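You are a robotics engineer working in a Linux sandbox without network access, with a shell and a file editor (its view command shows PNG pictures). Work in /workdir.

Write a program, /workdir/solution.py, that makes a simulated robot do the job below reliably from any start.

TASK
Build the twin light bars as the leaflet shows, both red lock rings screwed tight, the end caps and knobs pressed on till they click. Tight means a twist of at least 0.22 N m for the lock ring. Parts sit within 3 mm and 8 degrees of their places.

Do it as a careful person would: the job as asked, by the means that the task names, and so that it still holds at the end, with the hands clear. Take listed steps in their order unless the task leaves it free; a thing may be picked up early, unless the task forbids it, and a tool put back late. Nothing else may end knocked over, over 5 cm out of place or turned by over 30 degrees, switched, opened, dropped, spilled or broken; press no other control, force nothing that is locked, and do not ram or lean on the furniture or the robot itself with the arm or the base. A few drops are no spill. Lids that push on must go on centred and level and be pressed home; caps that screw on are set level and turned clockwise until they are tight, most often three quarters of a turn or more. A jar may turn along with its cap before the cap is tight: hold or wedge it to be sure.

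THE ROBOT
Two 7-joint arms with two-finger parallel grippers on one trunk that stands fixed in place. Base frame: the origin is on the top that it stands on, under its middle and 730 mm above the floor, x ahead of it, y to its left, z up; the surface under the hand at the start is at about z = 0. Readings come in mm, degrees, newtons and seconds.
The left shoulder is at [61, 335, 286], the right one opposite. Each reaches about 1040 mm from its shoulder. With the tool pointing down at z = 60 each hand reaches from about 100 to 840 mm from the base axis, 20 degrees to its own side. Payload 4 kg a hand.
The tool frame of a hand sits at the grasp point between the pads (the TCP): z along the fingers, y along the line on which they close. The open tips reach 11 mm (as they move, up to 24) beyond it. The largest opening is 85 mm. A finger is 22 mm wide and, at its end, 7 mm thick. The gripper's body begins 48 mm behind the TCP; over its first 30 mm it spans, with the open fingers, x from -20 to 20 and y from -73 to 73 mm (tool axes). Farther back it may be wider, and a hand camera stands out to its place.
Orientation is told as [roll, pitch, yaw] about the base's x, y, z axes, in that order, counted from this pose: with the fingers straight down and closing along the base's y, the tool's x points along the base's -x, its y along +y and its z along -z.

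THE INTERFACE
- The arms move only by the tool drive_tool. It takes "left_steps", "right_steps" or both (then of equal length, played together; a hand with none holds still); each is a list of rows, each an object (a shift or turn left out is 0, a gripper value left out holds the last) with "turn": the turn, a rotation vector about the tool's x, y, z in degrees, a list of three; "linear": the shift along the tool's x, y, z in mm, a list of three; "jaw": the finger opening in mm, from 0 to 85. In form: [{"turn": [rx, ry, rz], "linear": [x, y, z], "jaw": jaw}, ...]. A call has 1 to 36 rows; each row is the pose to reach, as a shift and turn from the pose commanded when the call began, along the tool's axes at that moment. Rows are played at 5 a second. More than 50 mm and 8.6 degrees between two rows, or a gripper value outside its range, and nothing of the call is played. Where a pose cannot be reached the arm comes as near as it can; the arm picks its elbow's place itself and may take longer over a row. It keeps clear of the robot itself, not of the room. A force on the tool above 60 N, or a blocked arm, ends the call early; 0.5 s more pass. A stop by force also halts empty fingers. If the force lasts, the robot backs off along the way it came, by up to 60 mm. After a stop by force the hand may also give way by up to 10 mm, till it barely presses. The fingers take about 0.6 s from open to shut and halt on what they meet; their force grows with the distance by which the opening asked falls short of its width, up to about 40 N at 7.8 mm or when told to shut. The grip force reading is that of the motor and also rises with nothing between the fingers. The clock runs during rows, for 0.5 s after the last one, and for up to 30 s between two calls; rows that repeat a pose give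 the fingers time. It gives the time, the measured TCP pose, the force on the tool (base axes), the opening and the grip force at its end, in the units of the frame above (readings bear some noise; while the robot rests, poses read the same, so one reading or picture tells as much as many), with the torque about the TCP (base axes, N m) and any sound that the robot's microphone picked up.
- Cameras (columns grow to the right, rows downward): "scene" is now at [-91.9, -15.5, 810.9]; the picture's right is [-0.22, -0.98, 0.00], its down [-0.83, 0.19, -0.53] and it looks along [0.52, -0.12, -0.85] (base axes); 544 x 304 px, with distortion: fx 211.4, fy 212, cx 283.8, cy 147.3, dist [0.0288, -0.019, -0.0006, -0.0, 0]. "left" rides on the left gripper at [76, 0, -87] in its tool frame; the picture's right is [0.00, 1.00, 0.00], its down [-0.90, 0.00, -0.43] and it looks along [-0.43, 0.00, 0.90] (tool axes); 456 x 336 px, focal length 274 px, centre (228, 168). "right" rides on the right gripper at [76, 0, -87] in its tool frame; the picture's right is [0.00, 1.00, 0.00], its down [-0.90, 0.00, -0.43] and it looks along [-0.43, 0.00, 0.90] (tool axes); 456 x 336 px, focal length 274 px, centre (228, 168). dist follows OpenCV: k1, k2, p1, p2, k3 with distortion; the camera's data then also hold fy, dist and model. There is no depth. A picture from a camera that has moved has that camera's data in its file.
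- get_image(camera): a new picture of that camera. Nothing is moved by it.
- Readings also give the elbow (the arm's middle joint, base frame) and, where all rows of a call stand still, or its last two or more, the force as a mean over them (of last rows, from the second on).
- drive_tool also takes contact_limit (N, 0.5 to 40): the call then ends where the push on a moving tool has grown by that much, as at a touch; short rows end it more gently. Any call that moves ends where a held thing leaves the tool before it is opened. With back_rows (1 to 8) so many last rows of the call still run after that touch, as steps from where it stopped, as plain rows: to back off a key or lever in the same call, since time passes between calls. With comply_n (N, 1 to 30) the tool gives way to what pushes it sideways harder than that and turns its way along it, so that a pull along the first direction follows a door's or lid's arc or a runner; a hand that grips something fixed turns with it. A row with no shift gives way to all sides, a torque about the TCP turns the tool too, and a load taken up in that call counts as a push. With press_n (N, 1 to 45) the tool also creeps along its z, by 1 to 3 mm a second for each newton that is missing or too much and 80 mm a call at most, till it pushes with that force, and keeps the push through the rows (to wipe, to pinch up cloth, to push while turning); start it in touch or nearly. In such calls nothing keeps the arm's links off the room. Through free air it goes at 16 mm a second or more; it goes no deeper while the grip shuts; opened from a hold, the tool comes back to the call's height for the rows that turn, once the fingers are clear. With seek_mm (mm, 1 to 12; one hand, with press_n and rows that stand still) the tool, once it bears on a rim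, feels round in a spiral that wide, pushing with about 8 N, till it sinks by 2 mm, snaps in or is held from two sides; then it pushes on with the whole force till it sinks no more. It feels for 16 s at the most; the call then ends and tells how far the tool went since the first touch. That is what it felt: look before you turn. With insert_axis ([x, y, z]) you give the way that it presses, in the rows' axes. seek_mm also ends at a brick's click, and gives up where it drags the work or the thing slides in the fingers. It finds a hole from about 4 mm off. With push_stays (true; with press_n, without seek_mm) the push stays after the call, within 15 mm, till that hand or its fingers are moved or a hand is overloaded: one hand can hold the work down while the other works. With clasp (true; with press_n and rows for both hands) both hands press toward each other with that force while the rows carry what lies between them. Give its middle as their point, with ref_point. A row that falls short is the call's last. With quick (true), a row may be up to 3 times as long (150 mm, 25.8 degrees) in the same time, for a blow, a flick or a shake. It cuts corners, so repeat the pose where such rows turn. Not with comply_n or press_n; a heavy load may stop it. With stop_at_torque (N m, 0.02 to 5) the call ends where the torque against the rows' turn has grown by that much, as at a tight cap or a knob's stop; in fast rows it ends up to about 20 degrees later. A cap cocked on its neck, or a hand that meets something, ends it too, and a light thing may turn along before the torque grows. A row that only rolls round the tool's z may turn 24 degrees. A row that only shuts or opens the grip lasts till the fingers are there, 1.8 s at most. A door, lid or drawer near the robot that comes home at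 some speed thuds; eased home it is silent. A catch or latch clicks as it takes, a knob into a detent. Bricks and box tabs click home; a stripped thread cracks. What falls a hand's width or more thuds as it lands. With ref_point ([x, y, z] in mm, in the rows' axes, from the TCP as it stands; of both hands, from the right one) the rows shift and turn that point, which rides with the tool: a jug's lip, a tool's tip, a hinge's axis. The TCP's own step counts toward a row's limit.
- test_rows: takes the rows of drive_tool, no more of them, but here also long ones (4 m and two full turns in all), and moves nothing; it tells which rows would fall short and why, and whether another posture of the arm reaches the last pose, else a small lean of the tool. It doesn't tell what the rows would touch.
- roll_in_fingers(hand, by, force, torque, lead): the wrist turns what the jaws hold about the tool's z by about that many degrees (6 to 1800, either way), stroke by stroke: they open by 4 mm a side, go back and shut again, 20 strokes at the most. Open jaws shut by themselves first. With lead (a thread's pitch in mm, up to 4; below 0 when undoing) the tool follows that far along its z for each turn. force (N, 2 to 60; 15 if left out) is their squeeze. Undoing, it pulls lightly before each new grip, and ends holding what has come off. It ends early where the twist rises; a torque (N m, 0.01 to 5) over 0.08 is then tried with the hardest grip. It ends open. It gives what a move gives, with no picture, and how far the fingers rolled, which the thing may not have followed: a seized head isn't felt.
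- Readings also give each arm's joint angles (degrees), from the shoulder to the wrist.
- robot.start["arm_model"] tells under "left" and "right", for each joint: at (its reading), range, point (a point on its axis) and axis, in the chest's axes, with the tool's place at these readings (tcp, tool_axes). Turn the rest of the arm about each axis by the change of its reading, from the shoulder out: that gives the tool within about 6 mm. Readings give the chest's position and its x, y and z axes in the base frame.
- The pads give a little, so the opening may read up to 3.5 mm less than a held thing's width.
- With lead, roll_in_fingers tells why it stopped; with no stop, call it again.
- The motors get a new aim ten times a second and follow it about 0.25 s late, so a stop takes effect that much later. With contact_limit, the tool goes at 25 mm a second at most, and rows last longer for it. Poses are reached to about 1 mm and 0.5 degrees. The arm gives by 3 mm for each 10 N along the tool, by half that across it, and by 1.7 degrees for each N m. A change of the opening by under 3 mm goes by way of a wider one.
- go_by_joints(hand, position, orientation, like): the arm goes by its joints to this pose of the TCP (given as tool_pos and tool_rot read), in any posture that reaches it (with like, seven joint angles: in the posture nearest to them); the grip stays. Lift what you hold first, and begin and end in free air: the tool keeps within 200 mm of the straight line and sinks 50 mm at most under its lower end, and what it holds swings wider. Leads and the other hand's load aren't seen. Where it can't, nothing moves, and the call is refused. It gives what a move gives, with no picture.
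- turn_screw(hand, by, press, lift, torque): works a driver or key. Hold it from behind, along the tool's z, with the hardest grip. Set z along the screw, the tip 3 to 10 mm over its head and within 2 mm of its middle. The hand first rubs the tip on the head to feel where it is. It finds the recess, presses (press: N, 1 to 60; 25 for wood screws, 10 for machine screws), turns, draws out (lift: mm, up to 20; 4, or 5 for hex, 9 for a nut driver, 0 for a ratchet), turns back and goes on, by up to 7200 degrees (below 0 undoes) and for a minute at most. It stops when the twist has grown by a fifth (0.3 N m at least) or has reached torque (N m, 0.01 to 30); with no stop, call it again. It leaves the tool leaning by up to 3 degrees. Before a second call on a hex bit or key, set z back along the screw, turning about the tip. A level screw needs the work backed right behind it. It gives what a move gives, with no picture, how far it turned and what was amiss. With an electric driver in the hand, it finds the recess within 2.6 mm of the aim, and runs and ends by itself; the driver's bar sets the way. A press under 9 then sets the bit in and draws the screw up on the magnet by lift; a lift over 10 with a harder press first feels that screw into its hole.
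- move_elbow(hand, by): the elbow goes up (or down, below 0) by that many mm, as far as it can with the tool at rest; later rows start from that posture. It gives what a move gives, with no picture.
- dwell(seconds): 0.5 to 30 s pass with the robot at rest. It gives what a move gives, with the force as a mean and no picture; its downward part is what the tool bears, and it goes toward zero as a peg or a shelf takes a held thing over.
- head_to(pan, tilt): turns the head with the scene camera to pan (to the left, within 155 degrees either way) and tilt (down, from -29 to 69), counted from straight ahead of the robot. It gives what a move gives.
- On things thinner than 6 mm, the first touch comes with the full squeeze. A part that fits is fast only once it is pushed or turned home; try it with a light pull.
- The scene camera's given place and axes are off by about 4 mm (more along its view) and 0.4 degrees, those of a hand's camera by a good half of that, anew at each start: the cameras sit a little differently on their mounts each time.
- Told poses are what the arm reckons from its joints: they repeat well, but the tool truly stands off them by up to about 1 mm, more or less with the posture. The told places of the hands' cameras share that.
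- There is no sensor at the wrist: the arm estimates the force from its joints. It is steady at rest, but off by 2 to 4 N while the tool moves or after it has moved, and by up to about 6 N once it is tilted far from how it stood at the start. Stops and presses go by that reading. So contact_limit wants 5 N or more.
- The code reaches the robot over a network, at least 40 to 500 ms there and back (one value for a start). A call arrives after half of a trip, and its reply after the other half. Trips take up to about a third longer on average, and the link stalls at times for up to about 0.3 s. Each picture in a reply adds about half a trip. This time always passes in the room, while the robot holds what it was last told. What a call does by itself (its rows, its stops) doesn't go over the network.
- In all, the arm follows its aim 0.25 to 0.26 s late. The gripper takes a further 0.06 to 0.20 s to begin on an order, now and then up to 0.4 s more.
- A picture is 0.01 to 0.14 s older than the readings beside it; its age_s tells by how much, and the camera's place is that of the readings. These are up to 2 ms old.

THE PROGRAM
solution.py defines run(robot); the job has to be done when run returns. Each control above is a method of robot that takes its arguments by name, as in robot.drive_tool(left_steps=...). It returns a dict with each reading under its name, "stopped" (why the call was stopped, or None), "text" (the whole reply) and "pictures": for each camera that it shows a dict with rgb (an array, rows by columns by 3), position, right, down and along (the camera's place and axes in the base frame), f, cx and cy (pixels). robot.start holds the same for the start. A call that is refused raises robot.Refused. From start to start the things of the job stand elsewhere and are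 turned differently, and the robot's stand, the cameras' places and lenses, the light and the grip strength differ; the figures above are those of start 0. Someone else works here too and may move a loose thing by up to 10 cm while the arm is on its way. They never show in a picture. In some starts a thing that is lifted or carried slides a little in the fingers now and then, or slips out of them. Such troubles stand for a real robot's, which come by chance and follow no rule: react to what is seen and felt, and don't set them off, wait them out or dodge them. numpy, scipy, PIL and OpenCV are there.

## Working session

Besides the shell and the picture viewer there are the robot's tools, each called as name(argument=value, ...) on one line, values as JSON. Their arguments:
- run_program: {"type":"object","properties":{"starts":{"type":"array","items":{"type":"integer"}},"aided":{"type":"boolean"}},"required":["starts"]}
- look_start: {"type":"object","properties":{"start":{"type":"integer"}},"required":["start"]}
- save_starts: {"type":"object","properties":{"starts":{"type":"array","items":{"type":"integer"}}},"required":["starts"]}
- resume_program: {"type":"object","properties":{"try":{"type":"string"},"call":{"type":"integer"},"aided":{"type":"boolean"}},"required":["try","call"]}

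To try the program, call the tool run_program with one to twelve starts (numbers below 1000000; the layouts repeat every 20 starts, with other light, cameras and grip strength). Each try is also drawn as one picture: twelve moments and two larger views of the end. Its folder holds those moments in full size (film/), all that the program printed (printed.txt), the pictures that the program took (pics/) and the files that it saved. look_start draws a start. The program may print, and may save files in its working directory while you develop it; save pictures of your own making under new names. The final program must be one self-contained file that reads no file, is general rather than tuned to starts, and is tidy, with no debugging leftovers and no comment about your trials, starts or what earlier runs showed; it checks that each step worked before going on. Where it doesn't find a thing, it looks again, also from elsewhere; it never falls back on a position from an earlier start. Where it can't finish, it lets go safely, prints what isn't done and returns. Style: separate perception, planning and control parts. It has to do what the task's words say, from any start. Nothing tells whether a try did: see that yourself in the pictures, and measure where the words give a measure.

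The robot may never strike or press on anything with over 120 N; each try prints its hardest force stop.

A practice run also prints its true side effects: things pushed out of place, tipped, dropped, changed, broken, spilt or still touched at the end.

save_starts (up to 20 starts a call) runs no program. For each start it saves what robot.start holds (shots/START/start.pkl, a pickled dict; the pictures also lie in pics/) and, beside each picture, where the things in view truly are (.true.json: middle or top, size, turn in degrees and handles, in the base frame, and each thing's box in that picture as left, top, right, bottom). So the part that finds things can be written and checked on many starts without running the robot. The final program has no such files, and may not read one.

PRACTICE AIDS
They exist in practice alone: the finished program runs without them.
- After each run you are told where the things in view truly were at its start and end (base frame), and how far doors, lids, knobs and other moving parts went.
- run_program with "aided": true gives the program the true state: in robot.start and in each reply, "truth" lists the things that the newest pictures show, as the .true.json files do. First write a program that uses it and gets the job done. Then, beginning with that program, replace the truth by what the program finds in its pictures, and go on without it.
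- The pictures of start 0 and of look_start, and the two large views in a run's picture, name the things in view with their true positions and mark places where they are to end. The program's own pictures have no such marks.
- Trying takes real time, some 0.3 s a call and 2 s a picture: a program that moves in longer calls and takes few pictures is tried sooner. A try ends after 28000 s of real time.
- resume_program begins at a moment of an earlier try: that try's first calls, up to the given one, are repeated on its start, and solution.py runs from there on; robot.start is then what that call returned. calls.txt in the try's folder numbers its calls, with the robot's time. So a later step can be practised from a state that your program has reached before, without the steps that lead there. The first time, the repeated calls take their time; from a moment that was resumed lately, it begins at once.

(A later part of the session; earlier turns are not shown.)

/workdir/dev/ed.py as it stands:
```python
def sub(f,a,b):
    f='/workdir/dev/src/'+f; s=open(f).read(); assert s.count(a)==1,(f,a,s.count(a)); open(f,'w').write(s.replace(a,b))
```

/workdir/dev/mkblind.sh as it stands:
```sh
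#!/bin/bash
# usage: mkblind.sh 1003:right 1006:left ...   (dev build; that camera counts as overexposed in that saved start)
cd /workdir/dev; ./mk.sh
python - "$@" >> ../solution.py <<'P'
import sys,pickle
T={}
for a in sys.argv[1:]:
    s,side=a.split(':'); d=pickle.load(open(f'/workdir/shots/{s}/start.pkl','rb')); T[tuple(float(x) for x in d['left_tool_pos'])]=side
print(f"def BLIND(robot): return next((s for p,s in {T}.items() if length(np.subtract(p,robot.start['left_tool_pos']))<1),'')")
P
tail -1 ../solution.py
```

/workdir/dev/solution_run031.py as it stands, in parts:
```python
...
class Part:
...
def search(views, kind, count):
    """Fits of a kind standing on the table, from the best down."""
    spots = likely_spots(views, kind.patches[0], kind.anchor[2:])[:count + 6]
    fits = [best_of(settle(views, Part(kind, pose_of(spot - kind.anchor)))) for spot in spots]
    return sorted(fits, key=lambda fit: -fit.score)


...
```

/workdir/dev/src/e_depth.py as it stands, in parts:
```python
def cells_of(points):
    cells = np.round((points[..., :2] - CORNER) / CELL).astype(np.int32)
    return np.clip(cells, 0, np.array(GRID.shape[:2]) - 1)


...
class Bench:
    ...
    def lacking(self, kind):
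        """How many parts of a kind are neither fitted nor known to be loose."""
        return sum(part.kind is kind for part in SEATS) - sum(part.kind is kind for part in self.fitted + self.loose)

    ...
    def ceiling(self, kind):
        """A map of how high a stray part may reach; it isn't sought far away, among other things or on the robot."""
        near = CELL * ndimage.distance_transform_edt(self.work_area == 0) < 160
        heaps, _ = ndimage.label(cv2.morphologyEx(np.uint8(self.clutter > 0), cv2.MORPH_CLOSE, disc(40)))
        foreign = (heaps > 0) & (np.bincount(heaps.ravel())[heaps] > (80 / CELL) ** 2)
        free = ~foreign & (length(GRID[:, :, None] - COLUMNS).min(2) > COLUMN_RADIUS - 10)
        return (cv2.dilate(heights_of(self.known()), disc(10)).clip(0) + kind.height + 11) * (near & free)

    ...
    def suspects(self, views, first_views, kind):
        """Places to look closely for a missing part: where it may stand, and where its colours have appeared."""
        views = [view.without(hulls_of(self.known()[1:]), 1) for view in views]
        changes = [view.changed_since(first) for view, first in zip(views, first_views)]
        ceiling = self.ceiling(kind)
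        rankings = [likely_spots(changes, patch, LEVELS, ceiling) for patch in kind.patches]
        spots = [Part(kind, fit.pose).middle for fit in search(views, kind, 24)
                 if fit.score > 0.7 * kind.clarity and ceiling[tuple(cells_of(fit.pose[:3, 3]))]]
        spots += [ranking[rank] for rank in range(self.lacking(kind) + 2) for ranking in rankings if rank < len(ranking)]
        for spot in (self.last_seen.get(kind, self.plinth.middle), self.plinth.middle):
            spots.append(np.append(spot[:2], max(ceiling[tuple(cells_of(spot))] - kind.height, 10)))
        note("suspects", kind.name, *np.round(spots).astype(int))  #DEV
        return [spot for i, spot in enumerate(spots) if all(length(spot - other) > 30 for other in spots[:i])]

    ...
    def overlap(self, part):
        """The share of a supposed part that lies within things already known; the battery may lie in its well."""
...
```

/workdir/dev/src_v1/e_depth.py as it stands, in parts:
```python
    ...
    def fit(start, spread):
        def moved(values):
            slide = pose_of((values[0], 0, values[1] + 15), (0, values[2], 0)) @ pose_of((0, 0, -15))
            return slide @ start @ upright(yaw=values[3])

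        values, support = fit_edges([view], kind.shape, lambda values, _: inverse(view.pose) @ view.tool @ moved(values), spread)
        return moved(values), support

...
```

```bash
cd /workdir/dev; cat src/g_plan.py src/h_arm.py
```

```text
class Terrain:
    """The heights of all obstacles, grown by a series of margins."""
    MARGINS = (-5, -2.5, 0, 2.5, 5, 7.5, 10, 15)
    COSTS = np.array([np.inf, 100, 42, 18, 8, 3.5, 1.5, 0.5])
    OVER_ALL_PARTS = DECK + STICK.height + 8

    def __init__(self, clutter, parts):
        self.heights = np.maximum(heights_of(parts), clutter)
        self.layers = np.dstack([(cv2.dilate if margin > 0 else cv2.erode)(self.heights, disc(abs(margin))) + margin
                                 for margin in self.MARGINS])

    def overlaps(self, points):
        return self.layers[tuple(cells_of(points).T)] - points[:, 2:]

    def crowding(self, points):
        """A cost for how near these points come to an obstacle or to the robot's own columns."""
        room = length(points[::5, None, :2] - COLUMNS).min() - COLUMN_RADIUS
        return self.COSTS[(self.overlaps(points) > 0).any(0) | np.less(room, self.MARGINS)].max(initial=0)

    def blocks(self, points):
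        return (self.heights[tuple(cells_of(points).T)] > points[:, 2]).any()

    def way(self, side, start, goal, openings, load=None):
        """Poses that take a hand and its load to the goal in an arch over everything.

        An empty hand stays higher than any part could stand, as parts may have been moved.
        """
        points = np.vstack([hand_points(round(opening)) for opening in openings] + ([load.points] if load else []))
        floor = 15 if load or apart(start, goal) < 30 else self.OVER_ALL_PARTS
        route = route_between(side, start, goal)
        bodies = [carry(pose, points) for pose in route]
        lifts = [max(self.overlaps(body)[:, -1].max(), floor - body[:, 2].min()) for body in bodies]
        needed = ndimage.maximum_filter1d([pose[2, 3] + lift for pose, lift in zip(route, lifts)], 5)
        arch = np.minimum(np.maximum.accumulate(needed), np.maximum.accumulate(needed[::-1])[::-1])
        corners = [start] + [raised(pose, max(height - pose[2, 3], 0)) for pose, height in zip(route, arch)] + [goal]
        legs = [line_between(a, b, 34 if apart(a, b) > 0.1 else 20) for a, b in zip(corners, corners[1:])]
        return sum(legs, [])


LOOK_HEIGHT, HOVER_GAP, HOVER_BACK = 50, 20, 25
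PICK_SLACK, TIGHT_SLACK = 16, 8
MOST_LEAN, TIP_GAP = 62, 1.5
DETOUR_COST, RETRY_COST, DAZZLE_COST = 15, 30, 40


def grip_on(kind, yaw=0, tilt=0):
    """The usual grip of an upright part, with the pads as deep at any tilt of the tool."""
    pinch = tip_reach(kind.width) - 4
    lowest = 4 * np.cos(np.radians(tilt)) + 11 * abs(np.sin(np.radians(tilt)))
    tool = tool_pose(0, 0, kind.grip_height - pinch - 4 + lowest, yaw, tilt) @ pose_of((0, 0, -pinch))
    return Load(kind, inverse(tool), kind.width)


@lru_cache
def all_grips(kind):
    """Every way to hold a part (across its axis, by its ends or aslant), each with a cost for how slight it is."""
    pinches = [(0, tool_pose(0, 0, z, yaw, tilt), width) for z, yaw, width in kind.holds for tilt in range(0, 360, 15)]
    by_ends = product([0], (90, -90), range(0, kind.symmetry or 1, 90))
    aslant = product([DETOUR_COST], (30, -30, 60, -60), (60, 90, 120))
    for cost, turn, tilt in (*by_ends, *aslant):
        tool = pose_of(kind.middle, (turn, 0, 0)) @ tool_pose(0, 0, 0, 0, tilt)
        pinches.append((cost, tool, 2 * np.abs(carry(inverse(tool), kind.shape.corners)[:, 1]).max()))
    grips = [(0, grip_on(kind))]
    for (cost, tool, width), aside, depth in product(pinches, (0, 4, -4), (3, 8)):
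        held = inverse(tool @ pose_of((aside, 0, depth - tip_reach(width))))
        if width < WIDE_OPEN - 5 and carry(held, kind.shape.corners)[:, 2].min() > -45:
            grips.append((cost + (10 - depth) / 2 + abs(aside) / 8 + width / 30, Load(kind, held, width)))
    return grips


@lru_cache
def spins(step):
    """The turns about z by all multiples of a step."""
    return np.array([upright(yaw=yaw) for yaw in range(0, 360, step)])


def alike(kind, pose):
    """The poses that are the same to a part as this one."""
    return pose @ spins(kind.symmetry or 10)


def handy(tool):
    """Whether a tool points more or less down, closes more or less on the level and has its camera off the table."""
    return -tool[2, 2] > np.cos(np.radians(MOST_LEAN)) and abs(tool[2, 1]) < 0.3 and tool[2] @ CAMERA_MOUNT[:, 3] > 35


def tip_height(tool, opening):
    return carry(tool, finger_hulls(opening)[:2])[..., 2].min()


def ways_down(load):
    """The ways to set a load on the table at the origin, as (cost, its pose), from the cheapest up.

    A squat part may be let go with a slight lean, from which it settles on its base.
    """
    turns = [(0, (0, 0, 0))] + [(2 * DETOUR_COST, turn) for turn in 90 * np.vstack([np.eye(3)[:2], -np.eye(3)[:2]])]
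    if load.kind.height <= 30:
        turns += [(4, turn / 5) for _, turn in turns[1:]]
    if load.kind is TUBE:
        turns.append((0, (0, 180, 0)))
    ways = []
    for cost, turn in turns:
        pose = pose_of(turn=turn) @ pose_of(-load.kind.middle)
        pose = raised(pose, -carry(pose, load.kind.shape.corners)[:, 2].min())
        tool = pose @ inverse(load.pose)
        fall = max(TIP_GAP - tip_height(tool, load.width), 0)
        if handy(tool) and fall < 200 / load.kind.height:
            ways.append((cost + fall + lean_of(tool @ DOWN) / 8, raised(pose, fall)))
    return sorted(ways, key=lambda way: way[0])


def ways_up(part):
    """The ways to take a part as it lies, as (least cost with setting it down, grip, tool poses, their costs)."""
    kind, ways = part.kind, []
    poses = part.pose @ spins(kind.symmetry if kind.symmetry and part.stands or kind is BATTERY else 15)
    for slightness, load in all_grips(kind):
        tools = poses @ inverse(load.pose)
        grasps = [tool for tool in tools if handy(tool) and tip_height(tool, load.width) > TIP_GAP]
        costs = [slightness + lean_of(tool @ DOWN) / 8 + 10 * abs(tool[2, 1]) for tool in grasps]
        downs = ways_down(load) if grasps else []
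        if downs:
            ways.append((min(costs) + downs[0][0], load, grasps, costs))
    return sorted(ways, key=lambda way: way[0])


@dataclass
class Move:
    """A way to take a part to a goal: the arm, how it holds the part, and the tool's pose at both ends."""
    cost: float = np.inf
    side: str = None
    load: Load = None
    release: np.ndarray = None
    grasp: np.ndarray = None
    part: Part = None
    opening: float = 0  # of the fingers as they come down around the part
    seat: Part = None  # none where the goal is a free spot on the table


class Planner:
    """Chooses parts, arms and grips that are in reach and keep the hand clear."""

    def __init__(self, bench):
        self.bench = bench
        self.dazzled = None  # the side whose camera is overexposed; its arm only does what the other cannot
        self.tried = []  # (side, tool pose) that the present step has used without getting done

    def terrain(self, without=None):
        return Terrain(self.bench.clutter, [part for part in self.bench.known() if part is not without])

    def terrain_at(self, seat):
        """The obstacles around a seat, without what stands on it or under it."""
        bench = self.bench
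        beside = [other.placed(bench.plinth.pose) for other in bench.fitted if other not in bench.below(seat)]
        return Terrain(bench.clutter, beside + bench.loose)

    def effort(self, side, tool, terrain, rise):
        """A cost for an arm to come down to a tool pose, to see what it does there and to rise again."""
        posture = Posture(side, tool)
        if terrain.blocks(posture.forearm_points()):
            return np.inf
        tries = sum(side == other_side and length((tool - other)[:3, 3]) < 60 and angle_between(tool, other) < 25
                    for other_side, other in self.tried)
        strain = max(posture.strain(), Posture(side, raised(tool, rise)).strain())
        poor_sight = DAZZLE_COST * (side == self.dazzled) + DETOUR_COST * terrain.blocks(carry(tool, SIGHT_LINES))
        return strain + RETRY_COST * tries + poor_sight

    def easiest(self, side, tools, terrain, opening, rise=LOOK_HEIGHT, surcharges=0):
        """The cost and the index of the easiest of these poses for an arm to come down to."""
        efforts = np.array([self.effort(side, tool, terrain, rise) for tool in tools]) + surcharges
        best = np.inf, 0
        for index in np.argsort(efforts):
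            if efforts[index] < best[0]:
                best = min(best, (efforts[index] + terrain.crowding(carry(tools[index], hand_points(opening))), index))
        return best

    # ---- Moves

    def to_seat(self, seat):
        """The cheapest move of a standing part to this seat."""
        kind, goal, best = seat.kind, self.bench.plinth.pose @ seat.pose, Move()
        terrains = {part: self.terrain(without=part) for part in self.bench.loose if part.kind is kind and part.stands}
        at_seat, rise, opening = self.terrain_at(seat), kind.entry + HOVER_GAP, kind.width + PICK_SLACK
        yaws = range(0, 90, 15) if kind is ADAPTER else (0,)
        for tilt, yaw, side in product((0, 10, -10, 20, -20, 30, -30, 40, -40), yaws, SIDES):
            if abs(tilt) / 4 + 1 > best.cost:
                break
            load = grip_on(kind, yaw, tilt)
            releases = alike(kind, goal) @ inverse(load.pose)
            placing, release = self.easiest(side, releases, at_seat, kind.width + TIGHT_SLACK, rise)
            for part, terrain in terrains.items():
                grasps = alike(kind, part.pose) @ inverse(load.pose)
                picking, grasp = self.easiest(side, grasps, terrain, opening, max(goal[2, 3] + rise, 130))
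                cost = picking + placing + abs(tilt) / 4 + apart(part.pose, goal) / 200
                if cost < best.cost:
                    best = Move(cost, side, load, releases[release], grasps[grasp], part, opening, seat)
        return best

    def free_spots(self, terrain):
        """A few places in the work area with the most room around them, each with a cost."""
        room = CELL * ndimage.distance_transform_edt(terrain.heights < 0)
        costs = (80 - room).clip(0) / 10 + length((GRID - (330, 0)) / (100, 200))
        costs[self.bench.work_area == 0] = np.inf
        spots = []
        for _ in range(5):
            cell = np.unravel_index(costs.argmin(), costs.shape)
            spots.append((costs[cell], GRID[cell]))
            costs[length(GRID - GRID[cell]) < 90] = np.inf
        return [(cost - spots[0][0], spot) for cost, spot in spots if cost < np.inf]

    def righting_cost(self, goal, terrain):
        """A cost for taking up a part that lies like this with a leaning tool, so as to stand it up."""
        heading = np.degrees(np.arctan2(goal[1, 2], goal[0, 2]))
        tools = [tool_pose(*goal[:2, 3], 28, heading + turn, tilt) for turn, tilt in ((0, 45), (180, -45))]
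        return min(self.easiest(side, tools, terrain, 40)[0] for side in SIDES)

    def landing(self, side, load, terrain, spots, limit=np.inf):
        """The cheapest way under a limit for an arm to set its load down on one of the spots."""
        best = Move(limit)
        for (way_cost, rest), (spot_cost, spot) in product(ways_down(load), spots):
            if way_cost + spot_cost + 1 > best.cost:
                continue
            goals = upright(*spot) @ spins(30) @ rest
            surcharges = [way_cost + spot_cost + terrain.crowding(Part(load.kind, goal).points)
                          + (self.righting_cost(goal, terrain) if abs(rest[2, 2]) < 0.5 else 0) for goal in goals]
            releases = goals @ inverse(load.pose)
            cost, index = self.easiest(side, releases, terrain, load.width + PICK_SLACK, 130, surcharges)
            if cost < best.cost:
                best = Move(cost, side, load, releases[index])
        return best

    def put_down(self, side, load):
        terrain = self.terrain()
        return self.landing(side, load, terrain, self.free_spots(terrain))

    def set_aside(self, part):
        """The cheapest move of a part to a free spot: upright, or else so that the next move can right it."""
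        terrain = self.terrain(without=part)
        spots, best = self.free_spots(terrain), Move()
        for (least, load, grasps, costs), side in product(ways_up(part), SIDES):
            if least + 3 > best.cost:
                break
            opening = min(load.width + TIGHT_SLACK + 2, WIDE_OPEN)
            picking, grasp = self.easiest(side, grasps, terrain, opening, 130, costs)
            move = self.landing(side, load, terrain, spots, best.cost - picking - 1) if picking < np.inf else Move()
            if move.side:
                best = replace(move, cost=picking + move.cost, grasp=grasps[grasp], part=part, opening=opening)
        return best

    def first_aside(self, parts):
        """The move that sets aside the first of these parts that can be taken."""
        return next((move for move in map(self.set_aside, parts) if move.side), Move())

    def next_move(self, seat):
        """The move that serves this seat best. Fallen parts are stood up first, and parts in the way are set aside."""
        loose = self.bench.loose
        wanted = [part for part in loose if part.kind is seat.kind]
        move = self.first_aside(sorted((part for part in loose if not part.stands), key=lambda part: -part.middle[2]))
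        if move.side:
            return move
        move = self.to_seat(seat)
        for detour in map(self.set_aside, wanted) if move.cost > 3 * DETOUR_COST else ():
            move = min(move, replace(detour, cost=detour.cost + 2 * DETOUR_COST), key=lambda move: move.cost)
        if move.side or not wanted:
            return move
        gaps = {part: min(length(part.middle - other.middle) for other in wanted) for part in loose}
        return self.first_aside(sorted((part for part in loose if 0 < gaps[part] < 130), key=gaps.get))

    # ---- Places to look and to work from

    def lookouts(self):
        """The lookouts of each arm that sees well; where only one does, it looks at the far half of the table too."""
        places = LOOKOUTS + FAR_LOOKOUTS if self.dazzled else LOOKOUTS
        return {side: places for side in SIDES if side != self.dazzled}

    def parking_place(self, side):
        return own_side(side, *(PARKED_WIDE if side == self.dazzled else PARKED))

    def close_lookouts(self, spot):
        """An arm, and tool poses from which its camera sees a spot from near by and from all sides."""
        terrain = self.terrain()
        floor = DECK + 30 + max(kind.height * (self.bench.lacking(kind) > 0) for kind in KINDS)
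        plans = {side: [] for side in SIDES}
        for quarter in range(0, 360, 90):
            tools, costs = [], []
            for turn, (slant, tilt), distance in product((0, -30, 30), ((35, 0), (35, -20), (15, 0), (15, 20)),
                                                         (180, 220, 280, 360, 440)):
                tool = tool_pose(0, 0, 0, quarter + turn, tilt)
                eye = carry(tool_pose(*spot, quarter + turn, -slant), (0, 0, -distance))
                tools.append(shifted(tool, eye - (tool @ CAMERA_MOUNT)[:3, 3]))
                hidden = terrain.blocks(np.linspace(spot, eye, 60)[8:])
                costs.append(distance / 50 + abs(turn) / 60 - slant / 20 + 8 * hidden + 99 * (tools[-1][2, 3] < floor))
            for side in SIDES:
                cost, index = self.easiest(side, tools, terrain, WIDE_OPEN, 20, costs)
                if cost < 20:
                    plans[side].append((cost - 20, tools[index]))
        side = min(plans, key=lambda side: sum(cost for cost, _ in plans[side]))
        return side, sorted((tool for _, tool in plans[side]), key=lambda tool: Posture(side, tool).roll)

    def over_seat(self, seat, near_side):
        """An arm and its easiest grasp from straight above on a part that is on its seat."""
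        tools = alike(seat.kind, self.bench.plinth.pose @ seat.pose) @ inverse(grip_on(seat.kind).pose)
        terrain, opening = self.terrain_at(seat), seat.kind.width + TIGHT_SLACK
        _, index, side = min((*self.easiest(side, tools, terrain, opening, surcharges=3 * (side != near_side)), side)
                             for side in SIDES)
        return side, tools[index]


# =============================================================================
# Control
# =============================================================================


class Setback(Exception):
    """A step did not go as planned."""


class Hindered(Setback):
    """An arm has not got to a pose."""


class OutOfReach(Hindered):
    """An arm cannot get to a pose from its present posture."""


class Arm:
    """One arm with its gripper and its camera."""

    def __init__(self, robot, side, sounds):
        self.robot, self.side, self.sounds = robot, side, sounds
        self.mount = CAMERA_MOUNT
        self.load = None
        self.read(robot.start)
        self.aim = self.pose

    def read(self, reply):
        """Takes the readings from a reply, and gives the reason if its call was stopped."""
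        def reading(name):
            return np.array(reply[f"{self.side}_{name}"], float)

        turn = Rotation.from_euler("xyz", reading("tool_rot"), degrees=True).as_rotvec(degrees=True)
        self.pose = pose_of(reading("tool_pos"), turn) @ DOWN
        self.opening, self.joints, self.elbow = float(reading("width")), reading("joint angles"), reading("elbow")
        self.sounds += [line[6:].strip() for line in reply["text"].splitlines() if line.startswith("heard:")]
        if "heard:" in reply["text"] or reply["stopped"] and "changed by as much" not in reply["stopped"]: note("reply", str(reply["stopped"])[:95], self.sounds[-2:], reading("ft_force"))  #DEV
        self.reply = reply  #DEV
        return reply["stopped"]

    def holds_load(self):
        return self.load is not None and self.opening > self.load.width - 4

    def rows(self, poses, **more):
        steps = [inverse(self.aim) @ pose for pose in poses]
        return {f"{self.side}_steps": [{"linear": step[:3, 3].tolist(), "turn": turn_of(step).tolist(), **more}
                                       for step in steps]}

    def can_follow(self, *legs):
        """Whether the arm can go through these lists of poses, as far as that can be tested."""
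        skip = sum(map(len, legs)) // 30 + 1
        try:
            reply = self.robot.test_rows(**self.rows([pose for leg in legs for pose in leg[::-skip][::-1]]))
        except self.robot.Refused:
            note("test refused")  #DEV
            return True
        if "fall short" in reply["text"]: note("test", reply["text"][:200].replace("\n", " "))  #DEV
        return "fall short" not in reply["text"]

    def drive(self, poses, jaw=None, **options):
        """Plays the poses as rows, and gives the reason if that was stopped."""
        for first in range(0, len(poses), 36):
            batch = poses[first:first + 36]
            rows = self.rows(batch) if jaw is None else self.rows(batch, jaw=float(min(jaw, WIDE_OPEN)))
            reply = self.robot.drive_tool(**rows, **options)
            stopped = self.read(reply)
            short = length((self.pose - batch[-1])[:3, 3]) > 8 or angle_between(self.pose, batch[-1]) > 3
            self.aim = self.pose if stopped or short else batch[-1]
            if short and not stopped: note("short", batch[-1][:3, 3], lean_and_yaw(batch[-1]), self.pose[:3, 3], self.joints, [x[:200] for x in self.reply["text"].splitlines() if not x.startswith(("left_", "right_", "chest", "head", "clock"))])  #DEV
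            if self.load and (not self.holds_load() or "left the tool" in str(stopped)):
                raise Setback(f"the {self.load.kind.name} slipped out of the fingers")
            if stopped:
                return stopped
            if short and "out of reach" in reply["text"]:
                raise OutOfReach(f"the {self.side} arm fell short")
            if short:
                raise Hindered(f"the {self.side} arm was held back")
        return None

    def move(self, poses, jaw=None, **options):
        """Plays the poses and comes to rest; any stop is a setback."""
        easing = line_between(([self.aim] + poses)[-2], poses[-1], 7)
        stopped = self.drive(poses[:-1] + easing + poses[-1:], jaw, **options)
        if stopped:
            raise Hindered(stopped)

    def slide(self, goal, stride=15, **options):
        """Goes straight to a pose."""
        self.move(line_between(self.aim, goal, stride), **options)

    def rise(self, height):
        """Goes straight up, as far as the arm reaches."""
        with suppress(OutOfReach):
            self.slide(raised(self.aim, height))

    def travel(self, goal, terrain, jaw=None):
        """Goes over all obstacles to the goal."""
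        openings = {self.opening, self.opening if jaw is None else jaw}
        self.move(terrain.way(self.side, self.aim, goal, openings, self.load), jaw)

    def awkward(self):
        """Whether the shoulder, the elbow or the wrist has drifted toward its limits."""
        swivel = Posture(self.side, self.pose).swivel(self.elbow)
        return self.joints[[1, 5]].min() < 6 or np.abs(self.joints[[0, 2, 4]]).max() > 135 or not -45 < swivel < 65

    def unwind(self, pose):
        """Goes by the joints into the usual posture, with the tool pointing down at this pose.

        Where the tool would swing too wide on that way, the wrist is straightened first.
        """
        for _ in range(3):
            with suppress(self.robot.Refused):
                self.read(self.robot.go_by_joints(hand=self.side, position=pose[:3, 3].tolist(),
                                                  orientation=[0, 0, float(yaw_of(pose @ DOWN))], like=PARKED_JOINTS))
                self.aim = self.pose
                if self.awkward(): note("unwind left awkward", self.joints)  #DEV
                return
            note("unwind refused", self.joints)  #DEV
            with suppress(OutOfReach):
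                self.slide(straightened(self.aim, self.elbow), 30)

    def push(self, goal, stride, force):
        """Goes toward a pose till something pushes back with this force."""
        with suppress(OutOfReach):
            self.drive(line_between(self.aim, goal, stride), contact_limit=force)

    def roll(self, torque):
        """Screws on what is between the fingers for a while, and gives the reason if that was stopped."""
        reply = self.robot.roll_in_fingers(hand=self.side, by=1500, force=25, torque=torque, lead=THREAD_LEAD)
        stopped = self.read(reply)
        self.aim = self.pose
        return stopped

    def set_jaw(self, opening):
        self.drive([self.aim], opening)

    def let_go(self, slack):
        opening, self.load = self.load.width + slack, None
        self.set_jaw(opening)

    def look(self):
        """Takes a picture; it also tells the tool's pose more finely than the readings do."""
        reply = self.robot.get_image(camera=self.side)
        view = View(reply["pictures"][self.side], self.mount, self.opening)
        self.aim = view.tool
        record(self, reply, view)  #DEV
        return view
```

```bash
cd /workdir/dev; cat src/i_build.py src/z_dev.py; cat ed.py
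```

```text
class Builder:
    """Does the job step by step, with one arm at a time."""
    TRIES = 20

    def __init__(self, robot):
        self.robot = robot
        self.sounds = []
        self.arms = {side: Arm(robot, side, self.sounds) for side in SIDES}
        self.arm = self.arms["left"]
        self.bench = Bench()
        self.planner = Planner(self.bench)
        self.first_rounds, self.rounds = [], 0
        self.way_back = Move()  # returns the load to where it was taken from

    # ---- Getting about

    def go(self, goal, jaw=None):
        """Takes the working hand to a pose; where its arm meets a limit, once more from the usual posture."""
        terrain = self.planner.terrain()
        try:
            with suppress(OutOfReach):
                self.arm.travel(goal, terrain, jaw)
                return
            self.park(self.arm)
            self.arm.travel(goal, terrain, jaw)
        except Hindered:
            self.planner.tried.append((self.arm.side, goal))
            raise

    def park(self, arm):
        """Takes an arm out of the way and into its usual posture."""
        goal = raised(self.planner.parking_place(arm.side), arm.load.kind.height if arm.load else 0)
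        if apart(arm.aim, goal) > 10:
            try:
                arm.travel(goal, self.planner.terrain())
            except OutOfReach:
                arm.rise(max(goal[2, 3] - arm.aim[2, 3], 0))
        if np.abs(arm.joints - PARKED_JOINTS).max() > 30 or arm.awkward() or apart(arm.aim, goal) > 10:
            arm.unwind(goal)

    def use(self, side):
        """Makes this arm the working one, in a good posture and with the other one out of its way."""
        for other in SIDES.keys() - {side}:
            self.park(self.arms[other])
        self.arm = self.arms[side]
        if self.arm.awkward():
            self.park(self.arm)

    # ---- Looking around

    def look_from(self, tool):
        """A picture from a pose, or from as near to it as the arm comes."""
        with suppress(OutOfReach):
            self.go(tool, WIDE_OPEN)
        return self.arm.look()

    def look_around(self, steps):
        """Rounds of pictures of the whole table: one round for each step aside from the lookouts."""
        rounds = [[] for _ in steps]
        for side, lookouts in self.planner.lookouts().items():
            self.use(side)
            for (x, y, *rest), (views, (dx, dy)) in product(lookouts, zip(rounds, steps)):
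                views.append(self.look_from(own_side(side, x + dx, y + dy, *rest)))
        return rounds

    def check_exposure(self, views):
        """Notes if the brighter camera's half of a round is overexposed; the round is then of no use."""
        levels = np.median(np.reshape([view.brightness() for view in views], (len(SIDES), -1)), axis=1)
        level, side = max(zip(levels, SIDES))
        if BLIND(self.robot): level, side = 255, BLIND(self.robot)  #DEV
        if level > OVEREXPOSED:
            self.planner.dazzled = side
            raise Setback(f"the {side} camera is overexposed")

    def calibrate(self, side):
        """Finds a camera's true place on its hand by looking at the plinth from several sides."""
        self.use(side)
        x, y = self.bench.plinth.pose[:2, 3]
        tools = [tool_pose(x - 20, y, z, SIDES[side] * yaw) for yaw, z in ((0, 190), (90, 160), (180, 140), (250, 170))]
        mount = self.bench.calibrate([self.look_from(tool) for tool in tools])
        if mount is not None:
            self.arm.mount = mount
        elif side != self.planner.dazzled:
            raise Setback("the plinth is not seen clearly")

    def get_bearings(self):
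        """Finds the plinth, the cameras' places, the parts and the obstacles; from other places at each try."""
        self.use("right")
        steps = np.add(STEREO_STEPS, (-15 * (self.rounds % 3), 20 * (self.rounds % 2)))
        self.rounds += 1
        rounds = self.look_around(steps)
        if not self.planner.dazzled:
            self.check_exposure(rounds[0])
        if not self.bench.find_plinth(rounds):
            raise Setback("the plinth is not found")
        for side in reversed(SIDES):
            self.calibrate(side)
        mounts = [self.arms[side].mount for side, lookouts in self.planner.lookouts().items() for _ in lookouts]
        for views in rounds:
            for view, mount in zip(views, mounts):
                view.pose = view.tool @ mount
        self.bench.take_stock(rounds[0])
        for view in sum(rounds, []):
            view.cache.clear()
        self.bench.map_clutter(rounds)
        self.first_rounds = list(zip(steps, rounds))
        note("STEP", "battery pack", self.arm.reply["clock"])  #DEV
        return True

    def inspect(self, kind, spot):
        """Looks closely for a missing part around a spot, and tells whether it is there."""
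        side, tools = self.planner.close_lookouts(spot)
        self.use(side)
        note("inspect", kind.name, spot, side, len(tools))  #DEV
        return len(tools) > 1 and self.bench.identify([self.look_from(tool) for tool in tools], kind, spot)

    def take_stock(self, seat):
        """Checks all parts' places, and searches for the parts that are missing; from other places each time."""
        step, first_views = self.first_rounds[self.rounds % len(self.first_rounds)]
        self.rounds += 1
        views, = self.look_around([step])
        self.bench.review(views)
        if seat in self.bench.fitted or self.bench.lacking(seat.kind):
            self.come_over(seat)
        for kind in KINDS:
            for spot in self.bench.suspects(views, first_views, kind) if self.bench.lacking(kind) else ():
                if self.bench.lacking(kind):
                    self.inspect(kind, spot)

    # ---- Picking up and putting down

    def locate(self, part, least=1.0):
        """Looks at a loose part and brings its pose up to date; it is a setback if it has gone."""
        if self.bench.locate(self.arm.look(), part) < least:
            self.bench.forget(part)
            raise Setback(f"the {part.kind.name} is not where it was")

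    def rehearse(self, move):
        """Whether the working arm can make the whole move from its present posture."""
        above, terrain = raised(move.grasp, LOOK_HEIGHT), self.planner.terrain(without=move.part)
        return self.arm.can_follow(terrain.way(move.side, self.arm.aim, above, [move.opening]), [move.grasp],
                                   terrain.way(move.side, move.grasp, move.release, [move.load.width], move.load))

    def approach(self, seat):
        """Brings an open hand over the next part to move, and gives the move as a close look bears it out."""
        for _ in range(10):
            move = self.planner.next_move(seat)
            if move.side is None:
                raise Setback(f"no {seat.kind.name} is found within reach")
            note("plan", move.part.kind.name, "to seat" if move.seat else "aside", move.side, round(move.cost, 1), move.load.width, move.grasp[:3, 3], lean_and_yaw(move.grasp)[0], round(lean_and_yaw(move.grasp)[1]), move.release[:3, 3], lean_and_yaw(move.release)[0], round(lean_and_yaw(move.release)[1]), "ends at lean", round(lean_of(move.release @ move.load.pose)))  #DEV
            self.use(move.side)
            self.planner.tried.append((move.side, move.grasp))
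            if not self.rehearse(move):
                self.planner.tried.append((move.side, move.release))
                self.park(self.arm)
                continue
            planned = copy(move.part)
            self.go(raised(move.grasp, LOOK_HEIGHT), move.opening)
            self.locate(move.part)
            if length(move.part.middle - planned.middle) < 5 and angle_between(move.part.pose, planned.pose) < 12:
                return replace(move, grasp=move.part.pose @ inverse(planned.pose) @ move.grasp)
            self.planner.tried.pop()
        raise Setback(f"no way is found to take the {seat.kind.name}")

    def pick(self, move):
        """Comes down around the part, notes how it sits between the fingers, and grips it."""
        arm, part, load = self.arm, move.part, copy(move.load)
        arm.slide(raised(move.grasp, LOOK_HEIGHT - 5))
        arm.slide(move.grasp, 5, contact_limit=12)
        self.locate(part, least=0.3)
        seen = inverse(arm.aim) @ part.pose
        offset = (seen - load.pose)[:3, 3]
        if part.stands and length(offset) > 5:
            raise Setback(f"the {part.kind.name} has moved")
        load.pose = shifted(load.pose, offset * (1, 0, 1))
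        if part.kind is ADAPTER:
            load.pose = load.pose @ upright(yaw=wrapped(yaw_of(inverse(load.pose) @ seen), 90))
        self.bench.forget(part)
        arm.set_jaw(0)
        note("grip", offset, arm.opening, arm.joints)  #DEV
        if move.seat is None and arm.opening > 10:
            load.width = min(load.width, arm.opening)  # a part that is pinched aslant may turn
        if not -3.6 < arm.opening - load.width < 2:
            arm.set_jaw(move.opening)
            raise Setback(f"the {part.kind.name} is not properly in the fingers")
        arm.load, self.way_back = load, replace(move, release=move.grasp)

    def put_down(self, move):
        """Sets the load gently on the table, and looks how it has come to rest."""
        arm, goal = self.arm, Part(move.load.kind, move.release @ move.load.pose)
        self.go(raised(move.release, 2 * HOVER_GAP))
        doubt = 0.5 if follow_load(arm.look(), arm.load) else 1.5 * HOVER_GAP
        release = goal.pose @ inverse(arm.load.pose)
        arm.slide(raised(release, doubt + 8), 6)
        arm.push(raised(release, -doubt), 1.5, 6)
        arm.let_go(PICK_SLACK)
        self.bench.forget(goal)
        arm.rise(Terrain.OVER_ALL_PARTS - tip_height(arm.aim, move.load.width))
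        return self.inspect(goal.kind, goal.middle)

    # ---- Fitting

    def watch_load(self):
        """A picture with the load in it; it is a setback if the load has slid."""
        view = self.arm.look()
        if not follow_load(view, self.arm.load):
            raise Setback(f"the {self.arm.load.kind.name} has slid in the fingers")
        return view

    def line_up(self, move):
        """Brings the load just over its seat, and gives the tool's pose with the load seated."""
        def seated(place):
            tools = alike(kind, place) @ inverse(self.arm.load.pose)
            return min(tools, key=lambda tool: angle_between(move.release, tool))

        kind = move.seat.kind
        goal = seated(self.bench.plinth.pose @ move.seat.pose)
        self.go(shifted(raised(goal, kind.entry + HOVER_GAP), goal[:3, 0] * (-HOVER_BACK, -HOVER_BACK, 0)))
        view = self.watch_load()
        place = self.bench.sight(view.without(self.arm.load.placed(view.tool).hulls()), move.seat)
        if place is None:
            raise Setback(f"the seat of the {kind.name} is not seen")
        self.arm.slide(raised(seated(place), kind.entry + HOVER_GAP - 4))
        self.arm.slide(raised(seated(place), kind.entry + 5), 4, contact_limit=12)
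        self.watch_load()
        note("over", (self.arm.aim - seated(place))[:2, 3])  #DEV
        return seated(place)

    def clicked(self):
        """Whether a catch has been heard to take in this step, and not to let go since."""
        heard = " ".join(self.sounds)
        return heard.rfind("snap") > heard.rfind("pop")

    def push_home(self, kind, goal):
        """Lowers the load onto its seat, and tells whether it has gone in."""
        landing = raised(goal, THREAD_LENGTH if kind is RING else 0)
        for force in (8, 14) if kind.clicks else (8,):
            self.arm.push(raised(landing, -12), 2.8 if kind is TUBE else 1.5, force)
            gap = self.arm.pose[2, 3] - landing[2, 3]
            note("push", round(gap, 1), self.sounds)  #DEV
            if self.clicked() or gap > kind.entry - 4:
                break
        return self.clicked() or -5 < gap < (SEATED if kind is RING else 2.5)

    def insert(self, move):
        """Puts the load on its seat; where it catches on the way in, tries again a little to the side."""
        arm, kind = self.arm, move.seat.kind
        for x, y, yaw in ((0, 0, 0), (0, 0, 0), (0.9, 0, 4), (-0.9, 0, -4), (0, 0.9, -4), (0, -0.9, 4)):
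            goal = self.line_up(move) @ arm.load.pose @ upright(x, y, 0, yaw) @ inverse(arm.load.pose)
            arm.slide(raised(goal, kind.entry + 3))
            if self.push_home(kind, goal):
                break
        else:
            raise Setback(f"the {kind.name} does not go onto its seat")
        arm.let_go(TIGHT_SLACK)
        self.bench.fitted.append(move.seat)
        arm.rise(LOOK_HEIGHT)

    def come_over(self, seat):
        """Looks at a seat from straight above, and gives the tool's pose for the usual grip on the part there."""
        side, tool = self.planner.over_seat(seat, self.arm.side)
        self.use(side)
        self.go(raised(tool, LOOK_HEIGHT), seat.kind.width + TIGHT_SLACK)
        view, before = self.arm.look(), self.bench.plinth.pose
        self.bench.follow_plinth(view.without(seat.placed(before).hulls(), 6))
        self.bench.check_seat(view, seat)
        return self.bench.plinth.pose @ inverse(before) @ tool

    def press(self, seat, tool):
        """Presses a knob or a cap home with the shut fingertips."""
        on_top = raised(tool, seat.kind.height + tip_reach(0) - seat.kind.grip_height)
        self.arm.set_jaw(0)
        self.arm.slide(raised(on_top, seat.kind.entry + 3), 6)
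        for force in (10, 20):
            if not self.clicked():
                self.arm.push(raised(on_top, -12), 1.5, force)
                note("press", round(self.arm.pose[2, 3] - on_top[2, 3], 1), self.sounds)  #DEV
        home = self.clicked() or self.arm.pose[2, 3] < on_top[2, 3] + 1
        self.arm.rise(LOOK_HEIGHT - seat.kind.height)
        self.arm.set_jaw(seat.kind.width + TIGHT_SLACK)
        if not home:
            raise Setback(f"the {seat.kind.name} does not click home")

    def tighten(self, tool):
        """Screws a lock ring down till it takes well over the twist asked for."""
        self.arm.slide(raised(tool, THREAD_LENGTH - 1), 5, contact_limit=12)
        for _ in range(4):
            stopped = self.arm.roll(1.6 * TIGHT_TWIST)
            note("roll", self.arm.reply["fingers rolled"], self.arm.pose[:3, 3] - tool[:3, 3])  #DEV
            if stopped or self.arm.pose[2, 3] < tool[2, 3] - SEATED:
                break
        self.arm.rise(LOOK_HEIGHT)
        if "torque asked for" not in str(stopped):
            raise Setback("the lock ring has not come tight")

    def make_fast(self, seat):
        """Makes sure that a part is on its seat, and screws or presses it home if it is of that sort."""
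        tool = self.come_over(seat)
        if seat not in self.bench.fitted:
            raise Setback(f"the {seat.kind.name} is not on its seat")
        self.planner.tried.append((self.arm.side, tool))
        if seat.kind is RING:
            self.tighten(tool)
        elif seat.kind.clicks:
            self.press(seat, tool)

    def advance(self, seat):
        """Makes the next move toward filling a seat, and tells whether its part is fitted and fast."""
        fast = False
        if seat not in self.bench.fitted:
            move = self.approach(seat)
            self.pick(move)
            if move.seat is None:
                if not self.put_down(move):
                    raise Setback(f"the {move.part.kind.name} has not stayed where it was put")
                return False
            self.insert(move)
            fast = self.clicked() if seat.kind.clicks else seat.kind is not RING
        if not fast:
            self.make_fast(seat)
        if self.bench.check_seat(self.arm.look(), seat) > SEATED:
            raise Setback(f"the {seat.kind.name} is not down on its seat")
        return True

    # ---- The whole job

    def free_hand(self):
        """Sets down what the working hand holds, or lifts the empty hand clear."""
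        arm = self.arm
        if arm.holds_load():
            move = self.planner.put_down(arm.side, arm.load)
            self.put_down(move if move.side else self.way_back)
        else:
            if arm.load:
                self.bench.forget(arm.load.placed(arm.pose))
                arm.let_go(TIGHT_SLACK)
            arm.rise(np.clip(340 - arm.aim[2, 3], 0, 2 * LOOK_HEIGHT))

    def persist(self, step, recover=None):
        """Repeats a step till it tells that it is done; after a setback, frees the hand and recovers first."""
        troubled = False
        self.planner.tried.clear()
        self.sounds.clear()
        for _ in range(self.TRIES):
            try:
                if troubled:
                    self.free_hand()
                if troubled and recover:
                    recover()
                troubled = False
                if step():
                    return True
            except (Setback, self.robot.Refused) as setback:
                print(f"Setback: {setback}.")
                note("SETBACK", setback)  #DEV
                troubled = True
        return False

    def withdraw(self):
        self.free_hand()
        self.park(self.arm)
        return True

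    def build(self):
        """Does the job as far as it can, and gives the seats that are left."""
        left = list(SEATS)
        if self.persist(self.get_bearings):
            while left and self.persist(partial(self.advance, left[0]), partial(self.take_stock, left[0])):
                left.pop(0)
                if left: note("STEP", left[0].kind.name, self.arm.reply["clock"])  #DEV
        self.persist(self.withdraw)
        return left


def run(robot):
    left = Builder(robot).build()
    print(f"Not done: {', '.join(seat.kind.name for seat in left)}." if left else "The twin light bars are built.")


import pickle, time
LOG=[]
import io
NOTES=io.StringIO()
np.set_printoptions(precision=1,suppress=True,linewidth=200)
import sys
TAGS=dict(look_around='survey',calibrate='calib',inspect='close',read_label='label',approach='above',pick='at',put_down='aside',line_up='hover',come_over='come',advance='seat',check_all='final')
def record(arm,reply,view):
    f=sys._getframe()
    while f and f.f_code.co_name not in TAGS: f=f.f_back
    tag=TAGS[f.f_code.co_name] if f else ''
    if tag=='hover' and 'place' in f.f_locals: tag='over'
    p=dict(reply['pictures'][arm.side]); p['rgb']=None
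    view.number=len(LOG); view.fits=[]
    LOG.append(dict(tag=tag,side=arm.side,pic=p,mount=arm.mount,width=arm.opening,truth=reply.get('truth'),fits=view.fits))
def dump(): open('notes.txt','w').write(NOTES.getvalue()); pickle.dump(LOG,open('log.pkl','wb'))
def note(*a): print('   ',len(LOG)-1,*[('%.1f'%x if isinstance(x,float) and abs(x)>1 and x!=round(x,2) else ' '.join(map(str,x)) if isinstance(x,tuple) else x) for x in a],file=NOTES,flush=True)
_run=run
def run(robot):
    try: _run(robot)
    finally: dump()
def BLIND(robot): return ''
def sub(f,a,b):
    f='/workdir/dev/src/'+f; s=open(f).read(); assert s.count(a)==1,(f,a,s.count(a)); open(f,'w').write(s.replace(a,b))
```

```bash
cd /workdir/dev; python - <<'P'
from ed import sub
sub('e_depth.py','''        spots = [Part(kind, fit.pose).middle for fit in search(views, kind, 24)
                 if fit.score > 0.7 * kind.clarity and ceiling[tuple(cells_of(fit.pose[:3, 3]))]]
        spots += [ranking[rank] for rank in range(self.lacking(kind) + 2) for ranking in rankings if rank < len(ranking)]
''','''        standing = [Part(kind, fit.pose) for fit in search(views, kind, 24) if fit.score > 0.7 * kind.clarity]
        spots = [part.middle for part in standing if ceiling[tuple(cells_of(part.middle))] and self.overlap(part) < 0.3]
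        for rank in range(self.lacking(kind) + 2):
            spots += [ranking[rank] for ranking in rankings if rank < len(ranking)]
''')
P
./mkblind.sh 1006:left 1019:right 1016:right 1018:left
```

```text
1964 ../solution.py
unused: ['time']
long: [1949, 1957, 1959]
def BLIND(robot): return next((s for p,s in {(430.1, 162.9, 262.4): 'left', (541.4, 42.2, 322.2): 'right', (542.2, 35.4, 314.0): 'right', (375.8, 265.1, 348.3): 'left'}.items() if length(np.subtract(p,robot.start['left_tool_pos']))<1),'')
```

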